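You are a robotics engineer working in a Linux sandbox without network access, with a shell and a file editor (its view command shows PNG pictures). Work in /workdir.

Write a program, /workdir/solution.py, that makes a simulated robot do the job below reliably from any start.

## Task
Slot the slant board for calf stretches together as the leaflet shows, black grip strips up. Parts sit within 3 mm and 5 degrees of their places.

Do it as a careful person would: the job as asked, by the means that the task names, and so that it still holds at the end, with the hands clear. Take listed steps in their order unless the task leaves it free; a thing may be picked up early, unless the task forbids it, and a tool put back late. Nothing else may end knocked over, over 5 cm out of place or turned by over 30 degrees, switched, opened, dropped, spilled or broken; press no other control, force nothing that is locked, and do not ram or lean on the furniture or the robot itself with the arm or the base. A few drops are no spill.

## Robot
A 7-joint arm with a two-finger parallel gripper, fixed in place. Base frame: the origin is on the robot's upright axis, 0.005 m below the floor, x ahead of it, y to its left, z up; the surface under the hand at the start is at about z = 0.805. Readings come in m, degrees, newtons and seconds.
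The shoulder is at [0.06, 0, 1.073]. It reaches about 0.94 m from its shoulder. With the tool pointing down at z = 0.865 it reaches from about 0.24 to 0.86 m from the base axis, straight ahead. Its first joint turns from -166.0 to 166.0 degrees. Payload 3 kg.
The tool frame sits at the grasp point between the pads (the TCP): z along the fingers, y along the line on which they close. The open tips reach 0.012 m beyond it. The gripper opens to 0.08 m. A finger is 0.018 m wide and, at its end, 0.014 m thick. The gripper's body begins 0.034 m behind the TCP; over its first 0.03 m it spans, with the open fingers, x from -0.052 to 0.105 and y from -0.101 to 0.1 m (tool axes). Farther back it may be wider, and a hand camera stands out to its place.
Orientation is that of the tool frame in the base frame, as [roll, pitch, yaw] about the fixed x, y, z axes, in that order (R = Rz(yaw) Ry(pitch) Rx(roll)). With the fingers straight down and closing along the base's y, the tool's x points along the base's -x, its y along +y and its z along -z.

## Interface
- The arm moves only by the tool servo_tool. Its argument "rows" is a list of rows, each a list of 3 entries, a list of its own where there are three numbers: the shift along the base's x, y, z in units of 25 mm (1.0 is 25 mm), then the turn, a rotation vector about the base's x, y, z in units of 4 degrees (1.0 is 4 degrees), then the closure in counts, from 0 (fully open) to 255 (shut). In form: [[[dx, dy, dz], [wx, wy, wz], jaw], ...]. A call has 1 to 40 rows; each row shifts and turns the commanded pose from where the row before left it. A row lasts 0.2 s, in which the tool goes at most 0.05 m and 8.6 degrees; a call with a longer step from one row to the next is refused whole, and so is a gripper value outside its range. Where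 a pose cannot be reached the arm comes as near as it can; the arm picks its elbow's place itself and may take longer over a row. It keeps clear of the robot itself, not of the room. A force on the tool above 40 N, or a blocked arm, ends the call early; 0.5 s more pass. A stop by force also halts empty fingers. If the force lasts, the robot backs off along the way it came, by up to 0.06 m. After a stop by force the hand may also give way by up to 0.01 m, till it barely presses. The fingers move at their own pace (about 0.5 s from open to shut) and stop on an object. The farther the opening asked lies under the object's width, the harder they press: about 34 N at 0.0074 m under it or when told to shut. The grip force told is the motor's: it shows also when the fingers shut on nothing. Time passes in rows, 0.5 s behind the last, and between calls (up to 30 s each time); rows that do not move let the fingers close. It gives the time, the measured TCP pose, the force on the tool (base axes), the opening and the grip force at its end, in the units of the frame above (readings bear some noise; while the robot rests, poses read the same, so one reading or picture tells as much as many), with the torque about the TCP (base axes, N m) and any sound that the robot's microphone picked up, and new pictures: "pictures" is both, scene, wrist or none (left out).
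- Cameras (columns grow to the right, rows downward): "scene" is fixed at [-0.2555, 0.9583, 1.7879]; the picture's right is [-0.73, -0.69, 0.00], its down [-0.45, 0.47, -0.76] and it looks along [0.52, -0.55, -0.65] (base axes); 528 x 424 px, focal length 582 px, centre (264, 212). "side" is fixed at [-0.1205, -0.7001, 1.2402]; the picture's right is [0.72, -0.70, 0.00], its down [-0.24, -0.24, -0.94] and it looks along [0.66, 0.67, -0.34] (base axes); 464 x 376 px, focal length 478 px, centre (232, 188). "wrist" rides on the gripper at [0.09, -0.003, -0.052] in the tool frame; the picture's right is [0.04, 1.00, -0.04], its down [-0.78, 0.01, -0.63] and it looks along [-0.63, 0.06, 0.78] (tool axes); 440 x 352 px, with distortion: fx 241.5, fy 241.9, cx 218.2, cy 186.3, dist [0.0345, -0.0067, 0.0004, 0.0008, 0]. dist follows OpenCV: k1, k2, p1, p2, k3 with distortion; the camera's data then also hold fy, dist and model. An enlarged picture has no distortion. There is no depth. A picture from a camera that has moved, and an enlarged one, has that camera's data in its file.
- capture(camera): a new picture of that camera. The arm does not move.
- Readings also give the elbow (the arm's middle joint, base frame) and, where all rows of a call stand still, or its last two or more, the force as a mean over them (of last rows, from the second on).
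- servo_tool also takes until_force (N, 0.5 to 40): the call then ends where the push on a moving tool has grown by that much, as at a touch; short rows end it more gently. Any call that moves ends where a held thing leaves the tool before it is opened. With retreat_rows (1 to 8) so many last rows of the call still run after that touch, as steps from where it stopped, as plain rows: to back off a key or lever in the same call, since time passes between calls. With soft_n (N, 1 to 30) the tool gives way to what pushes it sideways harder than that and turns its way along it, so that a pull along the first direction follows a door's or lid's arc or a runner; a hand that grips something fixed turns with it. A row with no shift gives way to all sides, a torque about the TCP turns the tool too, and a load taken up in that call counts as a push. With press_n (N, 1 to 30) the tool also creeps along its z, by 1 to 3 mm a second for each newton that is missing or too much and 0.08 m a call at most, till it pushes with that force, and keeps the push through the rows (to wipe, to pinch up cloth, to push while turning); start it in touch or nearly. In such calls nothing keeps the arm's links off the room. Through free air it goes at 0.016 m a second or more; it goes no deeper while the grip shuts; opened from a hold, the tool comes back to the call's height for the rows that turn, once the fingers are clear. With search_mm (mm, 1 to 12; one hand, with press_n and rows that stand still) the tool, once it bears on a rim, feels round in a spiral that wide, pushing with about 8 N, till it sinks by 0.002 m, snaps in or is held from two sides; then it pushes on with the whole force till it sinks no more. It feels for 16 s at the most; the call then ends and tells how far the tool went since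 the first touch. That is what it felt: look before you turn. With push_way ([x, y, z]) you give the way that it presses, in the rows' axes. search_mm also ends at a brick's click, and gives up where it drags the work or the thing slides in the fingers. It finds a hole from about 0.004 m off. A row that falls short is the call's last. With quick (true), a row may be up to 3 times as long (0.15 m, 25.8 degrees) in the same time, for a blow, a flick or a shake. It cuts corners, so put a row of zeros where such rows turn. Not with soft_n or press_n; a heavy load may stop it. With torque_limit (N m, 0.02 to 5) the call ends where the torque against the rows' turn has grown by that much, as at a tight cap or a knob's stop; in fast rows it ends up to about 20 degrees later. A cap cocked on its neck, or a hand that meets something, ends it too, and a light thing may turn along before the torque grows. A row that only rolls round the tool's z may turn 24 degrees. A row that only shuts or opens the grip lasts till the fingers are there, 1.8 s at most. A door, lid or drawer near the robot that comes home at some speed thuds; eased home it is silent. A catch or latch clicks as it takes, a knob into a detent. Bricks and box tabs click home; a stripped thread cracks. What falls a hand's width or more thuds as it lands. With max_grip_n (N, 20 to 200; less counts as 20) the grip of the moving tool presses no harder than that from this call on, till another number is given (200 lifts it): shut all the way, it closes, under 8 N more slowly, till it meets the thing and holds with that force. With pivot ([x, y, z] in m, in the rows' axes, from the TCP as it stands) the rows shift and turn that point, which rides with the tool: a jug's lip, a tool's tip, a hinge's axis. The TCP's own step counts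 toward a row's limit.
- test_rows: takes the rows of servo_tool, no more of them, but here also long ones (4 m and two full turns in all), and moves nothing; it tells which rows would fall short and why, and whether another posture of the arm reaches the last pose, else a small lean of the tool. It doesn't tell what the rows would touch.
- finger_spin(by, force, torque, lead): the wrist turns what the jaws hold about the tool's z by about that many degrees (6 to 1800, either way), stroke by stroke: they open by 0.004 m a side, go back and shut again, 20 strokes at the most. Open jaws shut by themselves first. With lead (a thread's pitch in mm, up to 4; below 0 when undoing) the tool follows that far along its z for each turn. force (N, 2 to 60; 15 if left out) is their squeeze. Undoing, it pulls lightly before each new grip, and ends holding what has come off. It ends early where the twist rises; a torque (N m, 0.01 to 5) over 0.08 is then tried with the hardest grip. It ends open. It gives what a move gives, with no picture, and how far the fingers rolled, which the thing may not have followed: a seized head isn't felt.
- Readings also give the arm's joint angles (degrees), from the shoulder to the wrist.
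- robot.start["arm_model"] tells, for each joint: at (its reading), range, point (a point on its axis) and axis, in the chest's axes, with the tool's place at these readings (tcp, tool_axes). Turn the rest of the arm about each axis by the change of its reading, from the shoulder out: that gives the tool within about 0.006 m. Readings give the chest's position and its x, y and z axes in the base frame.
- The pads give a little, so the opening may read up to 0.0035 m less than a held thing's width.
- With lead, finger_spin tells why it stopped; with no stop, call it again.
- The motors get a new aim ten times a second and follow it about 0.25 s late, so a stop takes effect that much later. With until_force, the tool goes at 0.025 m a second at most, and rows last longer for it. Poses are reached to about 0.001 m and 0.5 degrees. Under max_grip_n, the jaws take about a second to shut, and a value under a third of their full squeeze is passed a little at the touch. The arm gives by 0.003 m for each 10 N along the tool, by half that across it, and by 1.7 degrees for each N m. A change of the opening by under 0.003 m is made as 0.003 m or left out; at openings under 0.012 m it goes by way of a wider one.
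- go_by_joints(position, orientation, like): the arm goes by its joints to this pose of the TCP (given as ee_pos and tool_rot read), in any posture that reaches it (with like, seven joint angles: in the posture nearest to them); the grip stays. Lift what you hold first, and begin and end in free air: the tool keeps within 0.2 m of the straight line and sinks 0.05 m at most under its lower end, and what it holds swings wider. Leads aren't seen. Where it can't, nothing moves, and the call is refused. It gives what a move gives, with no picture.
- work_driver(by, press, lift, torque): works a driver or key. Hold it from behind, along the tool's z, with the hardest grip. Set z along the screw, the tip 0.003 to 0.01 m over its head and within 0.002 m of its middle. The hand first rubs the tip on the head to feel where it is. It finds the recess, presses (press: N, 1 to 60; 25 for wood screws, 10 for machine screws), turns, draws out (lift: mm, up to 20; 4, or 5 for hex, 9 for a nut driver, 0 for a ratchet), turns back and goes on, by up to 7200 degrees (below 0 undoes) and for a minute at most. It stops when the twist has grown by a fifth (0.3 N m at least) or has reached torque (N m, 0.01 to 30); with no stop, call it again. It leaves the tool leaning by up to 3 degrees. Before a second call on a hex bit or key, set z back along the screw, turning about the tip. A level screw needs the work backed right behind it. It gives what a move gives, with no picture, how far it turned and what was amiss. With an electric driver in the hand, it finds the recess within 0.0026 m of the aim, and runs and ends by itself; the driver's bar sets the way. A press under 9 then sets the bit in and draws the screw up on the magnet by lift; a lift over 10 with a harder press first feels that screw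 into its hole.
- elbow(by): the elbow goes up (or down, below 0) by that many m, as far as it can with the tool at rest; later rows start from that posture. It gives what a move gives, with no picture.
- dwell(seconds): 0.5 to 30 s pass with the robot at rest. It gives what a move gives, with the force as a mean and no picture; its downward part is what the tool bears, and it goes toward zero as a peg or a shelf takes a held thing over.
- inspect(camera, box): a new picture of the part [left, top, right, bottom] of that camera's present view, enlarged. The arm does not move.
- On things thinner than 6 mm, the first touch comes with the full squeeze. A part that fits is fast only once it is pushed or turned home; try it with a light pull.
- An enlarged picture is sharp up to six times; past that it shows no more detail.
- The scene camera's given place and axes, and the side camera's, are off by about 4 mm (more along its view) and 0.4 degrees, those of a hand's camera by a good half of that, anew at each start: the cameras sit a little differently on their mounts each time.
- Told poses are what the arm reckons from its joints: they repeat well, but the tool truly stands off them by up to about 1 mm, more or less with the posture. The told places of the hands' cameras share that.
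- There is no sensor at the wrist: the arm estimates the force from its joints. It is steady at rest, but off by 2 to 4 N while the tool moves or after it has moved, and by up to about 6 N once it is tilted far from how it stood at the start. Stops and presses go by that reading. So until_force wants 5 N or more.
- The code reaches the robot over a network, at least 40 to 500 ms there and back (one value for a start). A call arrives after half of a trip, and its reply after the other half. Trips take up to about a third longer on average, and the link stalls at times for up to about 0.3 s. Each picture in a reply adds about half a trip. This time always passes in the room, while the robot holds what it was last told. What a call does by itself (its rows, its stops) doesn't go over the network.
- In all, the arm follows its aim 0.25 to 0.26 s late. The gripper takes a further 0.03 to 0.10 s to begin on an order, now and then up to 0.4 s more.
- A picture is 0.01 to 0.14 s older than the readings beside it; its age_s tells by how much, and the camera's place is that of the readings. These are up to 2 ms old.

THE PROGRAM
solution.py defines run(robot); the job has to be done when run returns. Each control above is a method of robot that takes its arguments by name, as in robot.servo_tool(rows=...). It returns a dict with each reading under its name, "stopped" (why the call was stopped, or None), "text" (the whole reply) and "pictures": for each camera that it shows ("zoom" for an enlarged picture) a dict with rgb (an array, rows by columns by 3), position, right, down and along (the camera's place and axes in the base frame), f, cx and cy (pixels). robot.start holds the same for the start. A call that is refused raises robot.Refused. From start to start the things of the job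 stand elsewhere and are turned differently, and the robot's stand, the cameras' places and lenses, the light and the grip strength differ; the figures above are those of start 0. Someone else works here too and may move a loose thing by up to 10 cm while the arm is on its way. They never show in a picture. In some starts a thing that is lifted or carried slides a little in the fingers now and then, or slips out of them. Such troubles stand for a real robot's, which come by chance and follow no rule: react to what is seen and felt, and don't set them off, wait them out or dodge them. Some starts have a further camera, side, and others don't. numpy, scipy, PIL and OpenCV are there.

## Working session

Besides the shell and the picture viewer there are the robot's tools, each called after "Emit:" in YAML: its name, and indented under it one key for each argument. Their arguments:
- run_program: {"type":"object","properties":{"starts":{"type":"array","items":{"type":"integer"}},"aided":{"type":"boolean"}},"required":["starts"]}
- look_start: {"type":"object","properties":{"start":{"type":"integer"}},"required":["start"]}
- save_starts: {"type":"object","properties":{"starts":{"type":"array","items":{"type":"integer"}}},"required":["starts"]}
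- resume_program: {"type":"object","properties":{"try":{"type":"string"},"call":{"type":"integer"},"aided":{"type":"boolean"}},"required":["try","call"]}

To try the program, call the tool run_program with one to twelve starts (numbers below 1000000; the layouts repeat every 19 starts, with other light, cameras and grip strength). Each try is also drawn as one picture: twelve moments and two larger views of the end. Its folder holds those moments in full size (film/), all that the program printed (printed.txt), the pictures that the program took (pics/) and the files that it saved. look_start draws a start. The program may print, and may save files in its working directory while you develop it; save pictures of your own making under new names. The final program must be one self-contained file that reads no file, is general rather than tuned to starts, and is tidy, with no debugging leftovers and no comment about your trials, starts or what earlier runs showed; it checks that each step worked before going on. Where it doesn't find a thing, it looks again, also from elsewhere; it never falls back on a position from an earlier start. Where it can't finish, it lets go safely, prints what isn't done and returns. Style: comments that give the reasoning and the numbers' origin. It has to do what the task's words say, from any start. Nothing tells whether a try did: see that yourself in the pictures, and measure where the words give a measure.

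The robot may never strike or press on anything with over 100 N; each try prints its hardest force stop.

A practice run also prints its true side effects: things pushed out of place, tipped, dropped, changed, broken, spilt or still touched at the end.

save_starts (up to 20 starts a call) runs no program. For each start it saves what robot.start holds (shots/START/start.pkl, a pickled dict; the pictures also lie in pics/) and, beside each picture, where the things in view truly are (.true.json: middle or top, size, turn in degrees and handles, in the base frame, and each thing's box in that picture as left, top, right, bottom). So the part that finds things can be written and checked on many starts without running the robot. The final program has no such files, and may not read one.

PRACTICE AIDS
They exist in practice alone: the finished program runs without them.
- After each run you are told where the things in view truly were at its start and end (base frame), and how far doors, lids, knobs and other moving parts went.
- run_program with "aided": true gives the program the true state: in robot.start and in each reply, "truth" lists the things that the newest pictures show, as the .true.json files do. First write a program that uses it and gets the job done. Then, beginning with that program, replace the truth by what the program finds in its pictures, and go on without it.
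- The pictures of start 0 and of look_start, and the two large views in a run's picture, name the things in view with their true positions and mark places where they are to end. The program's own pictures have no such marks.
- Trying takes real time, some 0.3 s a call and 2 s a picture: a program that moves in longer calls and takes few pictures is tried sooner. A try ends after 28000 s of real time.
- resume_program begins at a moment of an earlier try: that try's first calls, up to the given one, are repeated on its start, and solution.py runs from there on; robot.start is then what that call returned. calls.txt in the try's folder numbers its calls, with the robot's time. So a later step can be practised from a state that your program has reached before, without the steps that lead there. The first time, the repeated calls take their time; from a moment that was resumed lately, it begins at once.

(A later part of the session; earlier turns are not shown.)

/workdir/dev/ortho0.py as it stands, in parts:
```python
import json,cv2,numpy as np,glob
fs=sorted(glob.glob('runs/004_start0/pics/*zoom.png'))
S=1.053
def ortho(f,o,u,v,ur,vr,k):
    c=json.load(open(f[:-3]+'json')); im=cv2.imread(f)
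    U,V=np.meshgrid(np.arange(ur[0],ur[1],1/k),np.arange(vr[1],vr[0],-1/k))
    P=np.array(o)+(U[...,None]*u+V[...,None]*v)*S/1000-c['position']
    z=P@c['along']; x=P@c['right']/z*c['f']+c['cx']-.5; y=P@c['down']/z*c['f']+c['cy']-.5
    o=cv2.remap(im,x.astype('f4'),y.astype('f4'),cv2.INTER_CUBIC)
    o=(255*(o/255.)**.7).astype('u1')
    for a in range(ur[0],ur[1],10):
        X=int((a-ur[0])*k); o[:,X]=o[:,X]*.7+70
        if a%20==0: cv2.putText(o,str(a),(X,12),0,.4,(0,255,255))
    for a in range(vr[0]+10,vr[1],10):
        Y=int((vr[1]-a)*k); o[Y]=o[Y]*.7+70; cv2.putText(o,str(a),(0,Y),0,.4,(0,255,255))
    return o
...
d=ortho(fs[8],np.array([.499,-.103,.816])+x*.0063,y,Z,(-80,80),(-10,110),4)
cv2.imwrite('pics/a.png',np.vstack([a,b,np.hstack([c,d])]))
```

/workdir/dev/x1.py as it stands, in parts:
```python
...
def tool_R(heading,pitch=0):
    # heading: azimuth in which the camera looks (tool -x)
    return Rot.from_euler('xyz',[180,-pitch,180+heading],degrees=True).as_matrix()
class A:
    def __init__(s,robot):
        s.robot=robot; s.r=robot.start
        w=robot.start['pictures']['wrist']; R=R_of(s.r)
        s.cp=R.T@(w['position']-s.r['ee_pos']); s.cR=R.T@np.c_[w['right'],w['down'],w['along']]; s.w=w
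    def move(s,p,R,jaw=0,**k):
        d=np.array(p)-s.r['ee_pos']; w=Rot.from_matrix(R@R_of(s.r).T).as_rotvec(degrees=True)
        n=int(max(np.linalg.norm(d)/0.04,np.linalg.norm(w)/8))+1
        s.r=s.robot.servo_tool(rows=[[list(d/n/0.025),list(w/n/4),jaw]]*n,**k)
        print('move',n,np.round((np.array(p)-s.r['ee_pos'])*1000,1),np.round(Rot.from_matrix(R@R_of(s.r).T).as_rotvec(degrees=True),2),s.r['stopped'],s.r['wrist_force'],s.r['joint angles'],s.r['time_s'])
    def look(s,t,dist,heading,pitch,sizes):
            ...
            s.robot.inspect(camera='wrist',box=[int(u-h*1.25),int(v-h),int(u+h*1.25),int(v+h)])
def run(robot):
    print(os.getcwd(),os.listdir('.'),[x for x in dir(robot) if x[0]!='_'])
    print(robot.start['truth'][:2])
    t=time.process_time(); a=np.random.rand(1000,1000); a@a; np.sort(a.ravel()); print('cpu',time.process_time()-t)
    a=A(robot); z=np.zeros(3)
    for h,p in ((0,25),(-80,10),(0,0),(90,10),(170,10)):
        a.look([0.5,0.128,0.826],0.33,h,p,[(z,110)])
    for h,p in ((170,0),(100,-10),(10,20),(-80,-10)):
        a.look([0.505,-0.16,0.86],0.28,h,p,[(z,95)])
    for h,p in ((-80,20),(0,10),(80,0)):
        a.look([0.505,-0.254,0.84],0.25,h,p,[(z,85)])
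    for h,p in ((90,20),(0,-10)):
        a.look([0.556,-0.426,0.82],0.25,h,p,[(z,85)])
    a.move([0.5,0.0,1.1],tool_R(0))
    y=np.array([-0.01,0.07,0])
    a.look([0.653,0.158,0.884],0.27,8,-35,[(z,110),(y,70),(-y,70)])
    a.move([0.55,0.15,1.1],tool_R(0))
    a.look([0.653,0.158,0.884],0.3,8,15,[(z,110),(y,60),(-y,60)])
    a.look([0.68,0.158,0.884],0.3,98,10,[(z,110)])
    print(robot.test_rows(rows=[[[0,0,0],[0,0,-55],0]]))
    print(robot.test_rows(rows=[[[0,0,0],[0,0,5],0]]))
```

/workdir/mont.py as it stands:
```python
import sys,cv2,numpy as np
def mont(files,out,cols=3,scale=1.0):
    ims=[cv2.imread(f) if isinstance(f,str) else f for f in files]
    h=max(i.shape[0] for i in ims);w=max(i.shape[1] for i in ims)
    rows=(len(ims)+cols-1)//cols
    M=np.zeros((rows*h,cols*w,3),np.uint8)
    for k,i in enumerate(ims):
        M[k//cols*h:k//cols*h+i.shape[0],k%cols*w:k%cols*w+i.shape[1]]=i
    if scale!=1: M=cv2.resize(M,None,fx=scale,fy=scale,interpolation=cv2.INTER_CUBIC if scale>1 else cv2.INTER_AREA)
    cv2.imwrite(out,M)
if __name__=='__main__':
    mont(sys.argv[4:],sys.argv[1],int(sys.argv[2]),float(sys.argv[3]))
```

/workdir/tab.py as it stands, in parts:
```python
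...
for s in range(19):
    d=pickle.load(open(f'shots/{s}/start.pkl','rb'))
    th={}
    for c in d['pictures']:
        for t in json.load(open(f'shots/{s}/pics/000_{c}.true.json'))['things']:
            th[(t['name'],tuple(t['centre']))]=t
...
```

```bash
cd /workdir; head -28 runs/005_start0/printed.txt
```

```text
move 9 [-0.5  0.7  0.1] [0.2  0.04 0.1 ] None [-1.2, -0.6, -0.6] [12.4, -2.3, 2.8, 144.9, -0.2, 37.4, 3.5] 3.2
dwell [ 0.5 -0.7  0. ] [-0.29 -0.06 -0.1 ] [-1.2, -0.6, -0.6] 4.5
dwell [ 0.5 -0.7  0. ] [-0.29 -0.06 -0.1 ] [-1.2, -0.6, -0.5] 5.8
dwell [ 0.5 -0.7  0. ] [-0.29 -0.06 -0.1 ] [-1.2, -0.6, -0.5] 7.1
step (0, 0, 0) (0, 0, 0) x1 [-0.1  0.  -0.1] [-0.29 -0.06 -0.1 ] [-0.7, -0.9, -0.5] 8.8
step (0, 0, 0) (0, 0, 0) x1 [-0.1  0.  -0.1] [-0.29 -0.06 -0.1 ] [-0.7, -0.8, -0.5] 9.8
step (0, 0, 0) (0, 0, 0) x1 [-0.1  0.  -0.1] [-0.29 -0.06 -0.1 ] [-0.7, -0.9, -0.5] 10.8
step (0.2, 0, 0) (0, 0, 0) x1 [-0.1  0.  -0.1] [-0.29 -0.06 -0.1 ] [-0.7, -0.8, -0.5] 11.7
step (0.2, 0, 0) (0, 0, 0) x1 [-0.1  0.  -0.1] [-0.29 -0.06 -0.1 ] [-0.7, -0.9, -0.5] 12.7
step (0.2, 0, 0) (0, 0, 0) x1 [-0.1  0.  -0.1] [-0.29 -0.06 -0.1 ] [-0.6, -0.8, -0.5] 13.7
step (0.2, 0, 0) (0, 0, 0) x1 [-0.1  0.  -0.1] [-0.29 -0.06 -0.1 ] [-0.6, -0.8, -0.5] 14.6
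step (0.2, 0, 0) (0, 0, 0) x1 [ 0.7  0.7 -0.2] [-0.29 -0.06 -0.1 ] [-1.0, -0.3, -0.5] 15.7
step (-0.2, 0, 0) (0, 0, 0) x1 [ 0.6  0.6 -0.2] [-0.29 -0.06 -0.1 ] [-1.0, -0.4, -0.5] 16.7
step (-0.2, 0, 0) (0, 0, 0) x1 [ 0.6  0.6 -0.2] [-0.29 -0.06 -0.1 ] [-1.1, -0.3, -0.5] 17.6
step (-0.2, 0, 0) (0, 0, 0) x1 [-0.3  0.1  0. ] [-0.29 -0.06 -0.1 ] [-0.3, -0.3, -0.2] 18.6
step (-0.2, 0, 0) (0, 0, 0) x1 [-0.3  0.2  0. ] [-0.29 -0.06 -0.1 ] [-0.3, -0.3, -0.2] 19.6
step (-0.2, 0, 0) (0, 0, 0) x1 [-0.3  0.2  0. ] [-0.29 -0.06 -0.1 ] [-0.3, -0.3, -0.2] 20.5
step (0, 0.3, 0) (0, 0, 0) x1 [-0.3  0.2  0. ] [-0.29 -0.06 -0.1 ] [-0.3, -0.2, -0.2] 21.5
step (0, 0.3, 0) (0, 0, 0) x1 [-0.3  0.2  0. ] [-0.29 -0.06 -0.1 ] [-0.3, -0.2, -0.2] 22.5
step (0, 0.3, 0) (0, 0, 0) x1 [-0.9  1.  -0.1] [-0.29 -0.06 -0.1 ] [-0.5, -0.9, -0.1] 23.5
step (0, 0.3, 0) (0, 0, 0) x1 [-0.2  1.6  0. ] [-0.29 -0.06 -0.1 ] [-0.7, -0.8, 0.1] 24.5
step (0, -0.3, 0) (0, 0, 0) x1 [-0.2  1.5  0.1] [-0.29 -0.06 -0.1 ] [-0.7, -0.7, 0.1] 25.4
step (0, -0.3, 0) (0, 0, 0) x1 [-0.2  1.5  0. ] [-0.29 -0.06 -0.1 ] [-0.7, -0.7, 0.2] 26.4
step (0, -0.3, 0) (0, 0, 0) x1 [-0.1  0.6 -0.2] [-0.29 -0.06 -0.1 ] [-1.3, -0.3, 0.7] 27.4
step (0, -0.3, 0) (0, 0, 0) x1 [-0.1  0.7 -0.2] [-0.29 -0.06 -0.1 ] [-1.2, -0.2, 0.6] 28.4
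step (0, 0, 0) (0, 0, 0.2) x1 [-0.1  0.7 -0.2] [-0.29 -0.06 -0.1 ] [-1.1, -0.3, 0.6] 29.4
step (0, 0, 0) (0, 0, 0.2) x1 [-0.1  0.7 -0.2] [-0.29 -0.06  0.4 ] [-1.1, -0.2, 0.5] 30.4
step (0, 0, 0) (0, 0, 0.2) x1 [-0.1  0.7 -0.2] [-0.29 -0.06  0.4 ] [-1.1, -0.2, 0.6] 31.3
```

```bash
cd /workdir; mkdir -p src; cat > src/10_geom.py <<'E'
import itertools

import cv2
import numpy as np
from scipy.spatial import ConvexHull
from scipy.spatial.transform import Rotation

# --------------------------------------------------------------------------------------
# Poses: 4 x 4 matrices. The whole program reckons in millimetres and degrees.
# --------------------------------------------------------------------------------------

X, Y, Z = np.eye(3)
inv = np.linalg.inv
norm = np.linalg.norm


def pose(axes=np.eye(3), place=(0, 0, 0)):
    result = np.eye(4)
    result[:3, :3], result[:3, 3] = axes, place
    return result


def shift(x=0.0, y=0.0, z=0.0):
    return pose(place=(x, y, z))


def turn(vector):
    """Rotation by a rotation vector."""
    return pose(cv2.Rodrigues(np.radians(np.asarray(vector, float)))[0])


def twist(six):
    """Pose from a shift and a rotation vector."""
    return shift(*six[:3]) @ turn(six[3:])


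def untwist(frame):
    return np.r_[frame[:3, 3], Rotation.from_matrix(frame[:3, :3]).as_rotvec(degrees=True)]


def carry(frame, points):
    """Points given in a frame, in that frame's parent."""
    return np.asarray(points, float) @ frame[:3, :3].T + frame[:3, 3]


def unit(vectors):
    return vectors / np.maximum(norm(vectors, axis=-1, keepdims=True), 1e-9)


def dot(a, b):
    return (a * b).sum(-1)


def bearing(vector):
    return np.degrees(np.arctan2(vector[1], vector[0]))


def wrap(angle):
    return (angle + 180) % 360 - 180


def apart(a, b):
    """Distance and angle between two poses."""
    six = untwist(inv(a) @ b)
    return norm(six[:3]), norm(six[3:])


def lean(frame):
    """Angle between a frame's z and the upright."""
    return np.degrees(np.arccos(np.clip(frame[2, 2], -1, 1)))

E
cat > dev/geofit.py <<'E'
exec(open('src/10_geom.py').read())
import json,glob,sys
from scipy.optimize import least_squares
sys.path.insert(0,'.')
from mont import mont
class Shape:
    def __init__(s): s.E=[]; s.solids=[]
    def edge(s,a,b,n1,n2,n=8,r=0):
        a,b=np.array(a,float),np.array(b,float)
        t=np.linspace(.2,.8,n)[:,None] if n<5 else np.linspace(.08,.92,n)[:,None]
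        s.E.append(np.c_[a+t*(b-a),np.tile(np.r_[unit(b-a),n1,n2,r],(n,1))])
    def prism(s,prof,h,ns):
        P=np.array([(x,0,z) for x,z in prof],float); N=np.cross(unit(np.roll(P,-1,0)-P),-Y)
        for i in range(len(P)):
            if ns[i]:
                for g in(-1,1): s.edge(P[i]+g*h*Y,P[(i+1)%len(P)]+g*h*Y,N[i],g*Y,ns[i])
                if ns[i-1]: s.edge(P[i]-h*Y,P[i]+h*Y,N[i],N[i-1],4 if h<10 else 10)
    def block(s,prof,y0,y1): s.solids.append(np.array([(x,y,z) for x,z in prof for y in(y0,y1)],float))
    def rect(s,x0,x1,y0,y1,z,n=(8,8)):
        P=[(x0,y0,z),(x1,y0,z),(x1,y1,z),(x0,y1,z)]
        for i in range(4): s.edge(P[i],P[(i+1)%4],Z,Z,n[i%2])
    def circle(s,c,r):
        a=np.arange(16)*np.pi/8; d=np.c_[np.cos(a),np.sin(a),0*a]
        s.E.append(np.c_[np.array(c)+r*d,np.cross(Z,d),np.tile(np.r_[Z,Z,0],(16,1))])
def R(x0,x1,z0,z1): return [(x0,z0),(x1,z0),(x1,z1),(x0,z1)]
G=dict(bev=.4,pw=85,ph=20,s1x=-50,s2x=85,s1w=6.5,s2w=6.5,s1l=22.5,s2l=36.5,t0=-144,t1=-135,
 rl=77,rt=6,n0=48.5,n1=61.5,h1=44,h2=83,d1=22,d2=42,
 wl=130,wt=6,w0=34,w1=128.6,wa=-50,wb=85,wn=6.5,wh1=23,wh2=43,pr=4,p0=-114,p1=-76,p2=-30,p3=16,p4=62,p5=108,
 hl=80,hw=13,hh=34,hx=55,hr=4.8,sl=80,sw=18,sh=16,sx=55,sr=4.8,kl=45,kw=11)
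def shape(k,g):
    s=Shape()
    if k=='plate':
        s.prism(R(-145,145,-g['ph'],0),g['pw'],[20,3,30,3]); s.block(R(-145,145,-g['ph'],0),-g['pw'],g['pw'])
        s.rect(g['s1x']-g['s1w'],g['s1x']+g['s1w'],-g['s1l'],g['s1l'],0,(4,10)); s.rect(g['s2x']-g['s2w'],g['s2x']+g['s2w'],-g['s2l'],g['s2l'],0,(4,12))
        s.edge((g['t1'],-80,0),(g['t1'],80,0),Z,Z,20)
    if k in('low','tall'):
        h,d=(g['h1'],g['d1']) if k=='low' else (g['h2'],g['d2']); L,a,b,t=g['rl'],g['n0'],g['n1'],g['rt']
        s.prism([(-L,0),(L,0),(L,h),(b,h),(b,h-d),(a,h-d),(a,h),(-a,h),(-a,h-d),(-b,h-d),(-b,h),(-L,h)],t,[20,10,4,8,4,8,20,8,4,8,4,10])
        for r in(R(-L,L,0,h-d),R(-a,a,0,h),R(b,L,0,h),R(-L,-b,0,h)): s.block(r,-t,t)
    if k=='wedge':
        L,t,n,a,b=g['wl'],g['wt'],g['wn'],g['wa'],g['wb']; top=lambda x:g['w0']+(x+L)/2/L*(g['w1']-g['w0'])
        s.prism([(-L,0),(a-n,0),(a-n,g['wh1']),(a+n,g['wh1']),(a+n,0),(b-n,0),(b-n,g['wh2']),(b+n,g['wh2']),(b+n,0),(L,0),(L,top(L)),(-L,top(-L))],t,[10,10,4,10,15,14,4,14,4,20,40,8])
        for x0,x1,z in((-L,a-n,0),(a+n,b-n,0),(b+n,L,0),(-L,b-n,g['wh1']),(0,L,g['wh2'])): s.block([(x0,z),(x1,z),(x1,top(x1)),(x0,top(x0))],-t,t)
        up=unit(np.array([g['w0']-g['w1'],0,2*L]))
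        for i in range(6):
            c=np.array([g[f'p{i}'],0,top(g[f'p{i}'])]); 
            for sg in(-1,1): s.edge(c+up,c+9*up,0*Z,0*Z,4,sg*g['pr'])
        for x in(-40,88):
            for y in(6.5,-18): s.block(R(x-14,x+14,0,17),y,y+11.5)
    if k in('heel','slat'):
        c=k[0]; L,w,h=g[c+'l'],g[c+'w'],g[c+'h']
        s.prism(R(-L,L,0,h),w,[10,4,25,4]); s.block(R(-L,L,0,h),-w,w)
        for sg in(-1,1): s.circle((sg*g[c+'x'],0,h),g[c+'r'])
        if k=='slat': s.rect(-g['kl'],g['kl'],-g['kw'],g['kw'],h,(20,8))
    s.E=np.vstack(s.E); return s
def load(f):
    c=json.load(open(f[:-3]+'json')); c['im']=cv2.imread(f); c['lab']=cv2.GaussianBlur(cv2.cvtColor(c['im'].astype('f4')/255,cv2.COLOR_BGR2Lab),(0,0),.6)
    c['T']=pose(Rotation.from_matrix(np.c_[c['right'],c['down'],c['along']]).as_matrix(),np.array(c['position'])*1000); return c
V=[load(f) for f in sorted(glob.glob('runs/004_start0/pics/*zoom.png'))]
objs=[('plate',shift(500,128,826)@turn(Z*-78),range(5)),('low',shift(499,-103,830.7)@turn(Z*9),range(5,9)),('tall',shift(509,-170,830.7)@turn(Z*9),range(5,9)),
 ('heel',shift(505,-254,814)@turn(Z*-14),[5,7,9,10,11]),('slat',shift(556,-426,805)@turn(Z*12),[12,13]),('wedge',shift(653,158,814)@turn(Z*98),range(14,21)),('wedge',shift(726,168,814)@turn(Z*98),range(17,21))]
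keys=list(G); no=len(objs)
def unpack(x):
    g={k:G[k]+v for k,v in zip(keys,x[7+6*no:])}
    return twist(x[:6]),1.053+x[6]/100,[o[1]@twist(x[7+6*i:13+6*i]) for i,o in enumerate(objs)],g,x[7+6*no+len(keys):].reshape(-1,6)
def pts(E,eye,bev):
    P,T,A,B,r=E[:,:3],E[:,3:6],E[:,6:9],E[:,9:12],E[:,12:]
    v=unit(eye-P); n=unit(np.cross(T,v)); ca,cb=dot(A,v),dot(B,v)
    sil=ca*cb<0; o=n*np.sign(dot(n,A+B))[:,None]
    cre=(~sil)&(dot(A,B)<.9)
    return P+n*r+bev*(o-A-B)*sil[:,None]-cre[:,None]*bev*.3*(A+B),ca,cb
def proj(c,T,P): q=carry(T,P); return q[:,:2]/q[:,2:]*c['f']+[c['cx']-.5,c['cy']-.5]
def hidden(P,eye,solids):
    h=np.zeros(len(P),bool)
    for S in solids:
        q=ConvexHull(S).equations; a=P@q[:,:3].T+q[:,3]+.35; b=(eye-P)@q[:,:3].T
        t=-a/np.where(abs(b)<1e-9,1e-9,b)
        h|=np.where(b<0,t,0).max(1).clip(0)<np.where(b>=0,t,1).min(1)
    return h
x=np.zeros(7+6*no+len(keys)+6*len(V))
for it,reach in enumerate([9,7,5,4,3,3,2.5,2.5]):
    C,s,Ts,g,dv=unpack(x); sh=[shape(o[0],g) for o in objs]; M=[]; ims=[cv2.resize(v['im'],None,fx=2,fy=2,interpolation=cv2.INTER_CUBIC) for v in V]
    for i,o in enumerate(objs):
        for j in o[2]:
            c=V[j]; T=inv(c['T']@C@twist(dv[j]))@Ts[i]; eye=inv(T)[:3,3]/s; E=sh[i].E
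            P,ca,cb=pts(E,eye,g['bev']); u=proj(c,T,P*s); t=unit(proj(c,T,(P+E[:,3:6]*.1)*s)-u); n=t[:,::-1]*[1,-1]
            ok=~hidden(np.where(E[:,12:]!=0,P,E[:,:3]),eye,[carry(inv(Ts[i])@Ts[k],S*s)/s for k in range(no) for S in sh[k].solids])&(u>8).all(1)&(u<[432,343]).all(1)&((ca*cb<=0)|(np.minimum(ca,cb)>.25))
            d=np.arange(-reach-1,reach+1.1,.5); q=u[:,None,None]+d[None,:,None,None]*n[:,None,None]+np.array([-1.5,0,1.5])[None,None,:,None]*t[:,None,None]
            pr=cv2.remap(c['lab'],q.reshape(len(u),-1,2).astype('f4'),None,cv2.INTER_CUBIC).reshape(len(u),len(d),3,3).mean(2)
            m=norm(pr[:,2:]-pr[:,:-2],axis=2); pk=(m[:,1:-1]>m[:,2:])&(m[:,1:-1]>=m[:,:-2]); dd=d[2:-2]
            sc=pk*m[:,1:-1]**.7*np.exp(-dd**2/reach**2); k=sc.argmax(1); a=np.arange(len(u)); l,mm,r=m[a,k],m[a,k+1],m[a,k+2]
            off=dd[k]+.25*(l-r)/(l-2*mm+r-1e-9); ok&=(sc.max(1)>0)&(mm>1.2)
            M.append((i,j,ok,(u+off[:,None]*n)[ok],n[ok],np.clip(mm[ok]/4,0,1)))
            for p in u[ok]: cv2.circle(ims[j],tuple(np.round((p*2+.5)*8).astype(int)),8,(0,255,0),-1,cv2.LINE_AA,3)
    def res(x):
        C,s,Ts,g,dv=unpack(x); key=tuple(g.values())
        if key not in cache: cache[key]=[shape(o[0],g).E for o in objs]
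        Es=cache[key]; r=[]
        for i,j,ok,q,n,w in M:
            T=inv(V[j]['T']@C@twist(dv[j]))@Ts[i]; P=pts(Es[i][ok],inv(T)[:3,3]/s,g['bev'])[0]
            r.append(w*dot(proj(V[j],T,P*s)-q,n))
        r=np.concatenate(r); f=max(reach/6,.4); r=np.sign(r)*f*np.sqrt(np.log1p((r/f)**2))
        return np.r_[r,x[7+6*no:7+6*no+len(keys)]*(30 if it<3 else .1),(dv*[2,2,2,15,15,15]).ravel()]
    cache={}
    for _ in range(3):
        r=res(x); J=np.array([(res(x+e*1e-3)-r)*1e3 for e in np.eye(len(x))]).T; dx=np.linalg.lstsq(J,-r,rcond=None)[0]
        x=min((x+dx*k for k in(1,.6,.3)),key=lambda y:(res(y)**2).sum())
    print(it,len(r),np.median(abs(r)).round(3),x[:7].round(2))
C,s,Ts,g,dv=unpack(x); print(s,{k:round(float(v),2) for k,v in g.items()})
for o,T in zip(objs,Ts): print(o[0],T[:3,3].round(1),bearing(T[:3,0]).round(2),T[:2,2].round(4))
print(dv.std(0).round(2))
mont([ims[k] for k in(1,8,12,15)],'pics/a.png',2,.85)
E
time python3 dev/geofit.py
```

```text
0 4397 0.269 [-1.32 -0.19 -0.22  0.07  0.35 -0.29  0.5 ]
1 4373 0.26 [-1.4  -0.21  0.01  0.09  0.36 -0.3   0.46]
2 4361 0.235 [-1.2   0.09  0.15  0.15  0.31 -0.23  0.36]
3 4353 0.158 [-0.86  0.22  1.14  0.23  0.21 -0.1   0.13]
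4 4340 0.146 [-1.02  0.33  1.24  0.26  0.25 -0.16  0.16]
5 4339 0.147 [-1.08  0.28  1.34  0.26  0.26 -0.18  0.13]
6 4334 0.143 [-1.1   0.33  1.33  0.27  0.27 -0.19  0.15]
7 4333 0.14 [-1.11  0.35  1.35  0.27  0.28 -0.19  0.15]
1.0545095417561843 {'bev': 0.39, 'pw': 85.18, 'ph': 17.14, 's1x': -50.45, 's2x': 84.8, 's1w': 6.52, 's2w': 6.5, 's1l': 22.47, 's2l': 36.46, 't0': -144.0, 't1': -134.36, 'rl': 76.82, 'rt': 6.03, 'n0': 48.37, 'n1': 61.61, 'h1': 45.73, 'h2': 86.83, 'd1': 22.96, 'd2': 42.49, 'wl': 129.72, 'wt': 6.16, 'w0': 33.43, 'w1': 127.75, 'wa': -49.91, 'wb': 85.04, 'wn': 6.41, 'wh1': 23.25, 'wh2': 42.85, 'pr': 3.91, 'p0': -114.65, 'p1': -77.09, 'p2': -30.12, 'p3': 16.77, 'p4': 63.73, 'p5': 107.24, 'hl': 79.8, 'hw': 12.99, 'hh': 33.86, 'hx': 54.98, 'hr': 4.69, 'sl': 79.79, 'sw': 17.87, 'sh': 19.98, 'sx': 55.09, 'sr': 4.7, 'kl': 43.98, 'kw': 10.94}
plate [500.7 128.2 825.4] -78.03 [ 0.0007 -0.0018]
low [ 498.4 -102.8  828.6] 9.26 [-0.0003 -0.0008]
tall [ 509.5 -170.6  826.4] 9.27 [-0.0009  0.0016]
heel [ 504.9 -254.   813.7] -14.15 [-0.0017  0.0011]
slat [ 556.4 -426.2  800.9] 12.12 [0.0005 0.0035]
wedge [653.1 157.4 814.5] 98.25 [ 0.0002 -0.0001]
wedge [726.1 168.1 814.3] 98.21 [0.0006 0.0001]
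[0.07 0.1  0.1  0.01 0.01 0.01]
real	0m33.670s
user	0m36.511s
sys	0m0.323s
```

View /workdir/pics/a.png

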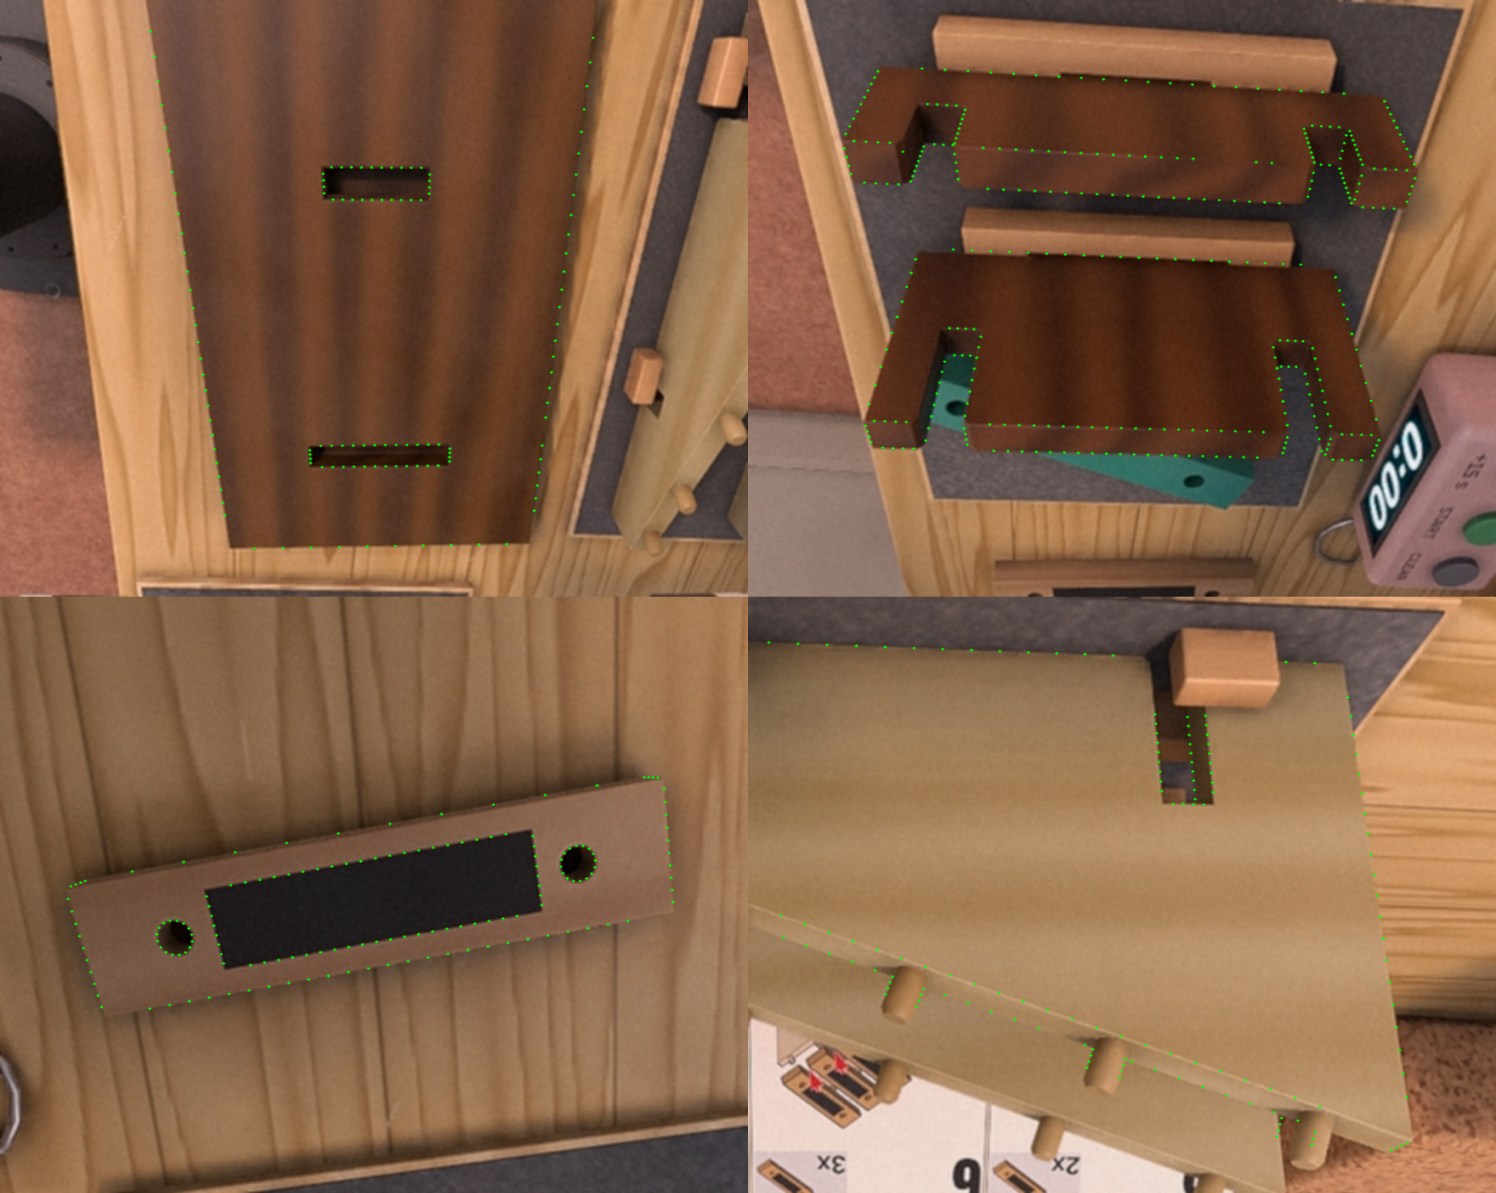

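```bash
cd /workdir
python3 - <<'E'
import json,pickle,numpy as np
for s in range(19):
    d=pickle.load(open(f'shots/{s}/start.pkl','rb')); th={}
    for c in d['pictures']:
        for t in json.load(open(f'shots/{s}/pics/000_{c}.true.json'))['things']: th[(t['name'],tuple(t['centre']))]=t
    print(s,' '.join('%s:%d@%d'%(t['name'][:2],np.hypot(t['centre'][0]-.06,t['centre'][1])*100,np.degrees(np.arctan2(t['centre'][1],t['centre'][0]-.06)))+('t%d'%t['tilt'] if t['tilt'] else '') for t in th.values() if t['name'].split()[-1] in('plate','rib','side','bar','slat')), d['pictures']['wrist']['f'])
s=open('dev/x1.py').read().split('def run')[0].replace("print('move'","if s.r['stopped']: print('move'")
s+='''
def run(robot):
    a=A(robot); log=[]
    p=np.array(a.r['ee_pos']); az=np.degrees(np.arctan2(p[1],p[0]-.06))
    azs=[-40,-10,20,50,80]
    if az>20: azs=azs[::-1]
    for t in azs:
        while az!=t:
            az=t if abs(t-az)<45 else az+np.sign(t-az)*35
            a.move([.06+.43*np.cos(np.radians(az)),.43*np.sin(np.radians(az)),1.16],tool_R(az,15))
        r=robot.inspect(camera='wrist',box=[0,0,440,352]); log.append((a.r,r))
    pickle.dump(log,open('log.pkl','wb'))
    if abs(p[0]-.443)<1e-4:
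        c=robot.start['pictures']['side']; P=np.array([0.25,-0.35,1.2])
        for h,jaw in((43,0),(43,140),(43,255),(-47,140)):
            robot.go_by_joints(position=list(P),orientation=[180,0,180+h]); a.r=robot.servo_tool(rows=[[[0,0,0],[0,0,0],jaw]]); 
            q=P+[0,0,.03]-c['position']; u=q@c['right']/(q@c['along'])*c['f']+c['cx']; v=q@c['down']/(q@c['along'])*c['f']+c['cy']
            r=robot.inspect(camera='side',box=[int(u-60),0,int(u+60),97]); log.append((a.r,r))
            r=robot.inspect(camera='wrist',box=[0,0,440,352]); log.append((a.r,r))
        pickle.dump(log,open('log.pkl','wb'))
'''
open('solution.py','w').write(s)
E
```

```text
0 ba:45@16 lo:45@-13 ta:48@-20 we:61@14 we:68@14 he:51@-29 tr:65@54 tr:60@50 tr:51@47 tr:74@58 tr:65@-40 241.5
1 ba:49@7 lo:49@-18 ta:51@-26 we:64@1 we:71@1 he:53@-34 tr:73@53t4 tr:64@43 tr:58@39 tr:54@34 tr:61@-44t6 189.2
2 ba:54@43 lo:62@22 ta:63@16 we:73@42 we:80@42 he:66@8 tr:73@84t4 tr:66@75 tr:66@68 tr:61@63 tr:68@-1t4 237.5
3 ba:50@49 lo:51@26 ta:52@23 we:66@45 we:72@45 he:49@12 tr:80@87t3 tr:69@80 tr:62@77 tr:60@72 tr:55@5 177.6
4 ba:55@15 lo:55@-7 ta:56@-13 we:69@11 we:76@11 he:56@-23 tr:75@55t4 tr:67@47 tr:64@42 tr:62@35 tr:62@-33t14 221.9
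5 ba:50@23 lo:47@-1 ta:48@-9 we:65@17 we:72@17 he:50@-14 tr:77@57t5 tr:67@52 tr:64@48 tr:59@45 tr:54@-25 179.7
6 ba:48@20 lo:48@-3 ta:49@-10 we:68@20 we:75@19 he:54@-18 tr:80@55t4 tr:70@48 tr:62@48 tr:59@40 tr:60@-32 215.7
7 ba:38@9 lo:44@-16 ta:46@-26 we:60@4 we:67@5 he:47@-32 tr:69@52t4 tr:59@47 tr:54@41 tr:52@33 tr:65@-46 213.7
8 ba:44@47 lo:44@19 ta:47@12 we:60@46 we:67@45 he:50@5 tr:73@93 tr:55@85 tr:51@80 tr:47@75 tr:53@-3 192.6
9 ba:47@9 lo:48@-15 ta:50@-22 we:63@8 we:69@8 he:51@-29 tr:71@56t4 tr:65@44 tr:59@41 tr:56@36 tr:59@-39t5 219.2
10 ba:53@41 lo:58@20 ta:60@15 we:67@44 we:74@43 he:59@7 tr:65@89t5 tr:64@78 tr:58@73 tr:57@67 tr:76@4t4 210.4
11 ba:43@42 lo:48@16 ta:51@10 we:60@39 we:67@39 he:58@4 tr:59@88 tr:56@79 tr:52@75 tr:51@68 tr:70@-7 220.9
12 ba:54@61 lo:51@38 ta:52@30 we:71@58 we:78@57 he:53@21 tr:76@91 tr:70@88 tr:66@85 tr:62@79 tr:63@16t6 199.9
13 ba:55@36 lo:60@14 ta:63@9 we:73@39 we:81@39 he:65@3 tr:73@82t3 tr:68@70 tr:64@64 tr:61@57 tr:74@-5t5 180.8
14 ba:60@49 lo:62@24 ta:65@19 we:76@46 we:83@45 he:67@16 tr:76@88t5 tr:72@80 tr:66@75 tr:71@66 tr:74@4t5 210.9
15 ba:50@4 lo:52@-16 ta:54@-25 we:66@7 we:73@7 he:57@-31 tr:69@47t6 tr:64@38 tr:57@36 tr:59@28 tr:67@-45 236.1
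16 ba:41@9 lo:44@-25 ta:48@-32 we:58@5 we:65@5 he:51@-34 tr:61@62t4 tr:54@49 tr:51@43 tr:46@38 tr:60@-46t5 234.6
17 ba:50@55 lo:51@31 ta:52@25 we:64@56 we:70@56 he:54@16 tr:74@94t5 tr:62@90 tr:58@83 tr:57@76 tr:65@4 183.4
18 ba:50@53 lo:53@29 ta:55@22 we:70@49 we:77@49 he:53@16 tr:80@90t3 tr:67@84 tr:65@78 tr:70@69 tr:66@6t4 210.2
```

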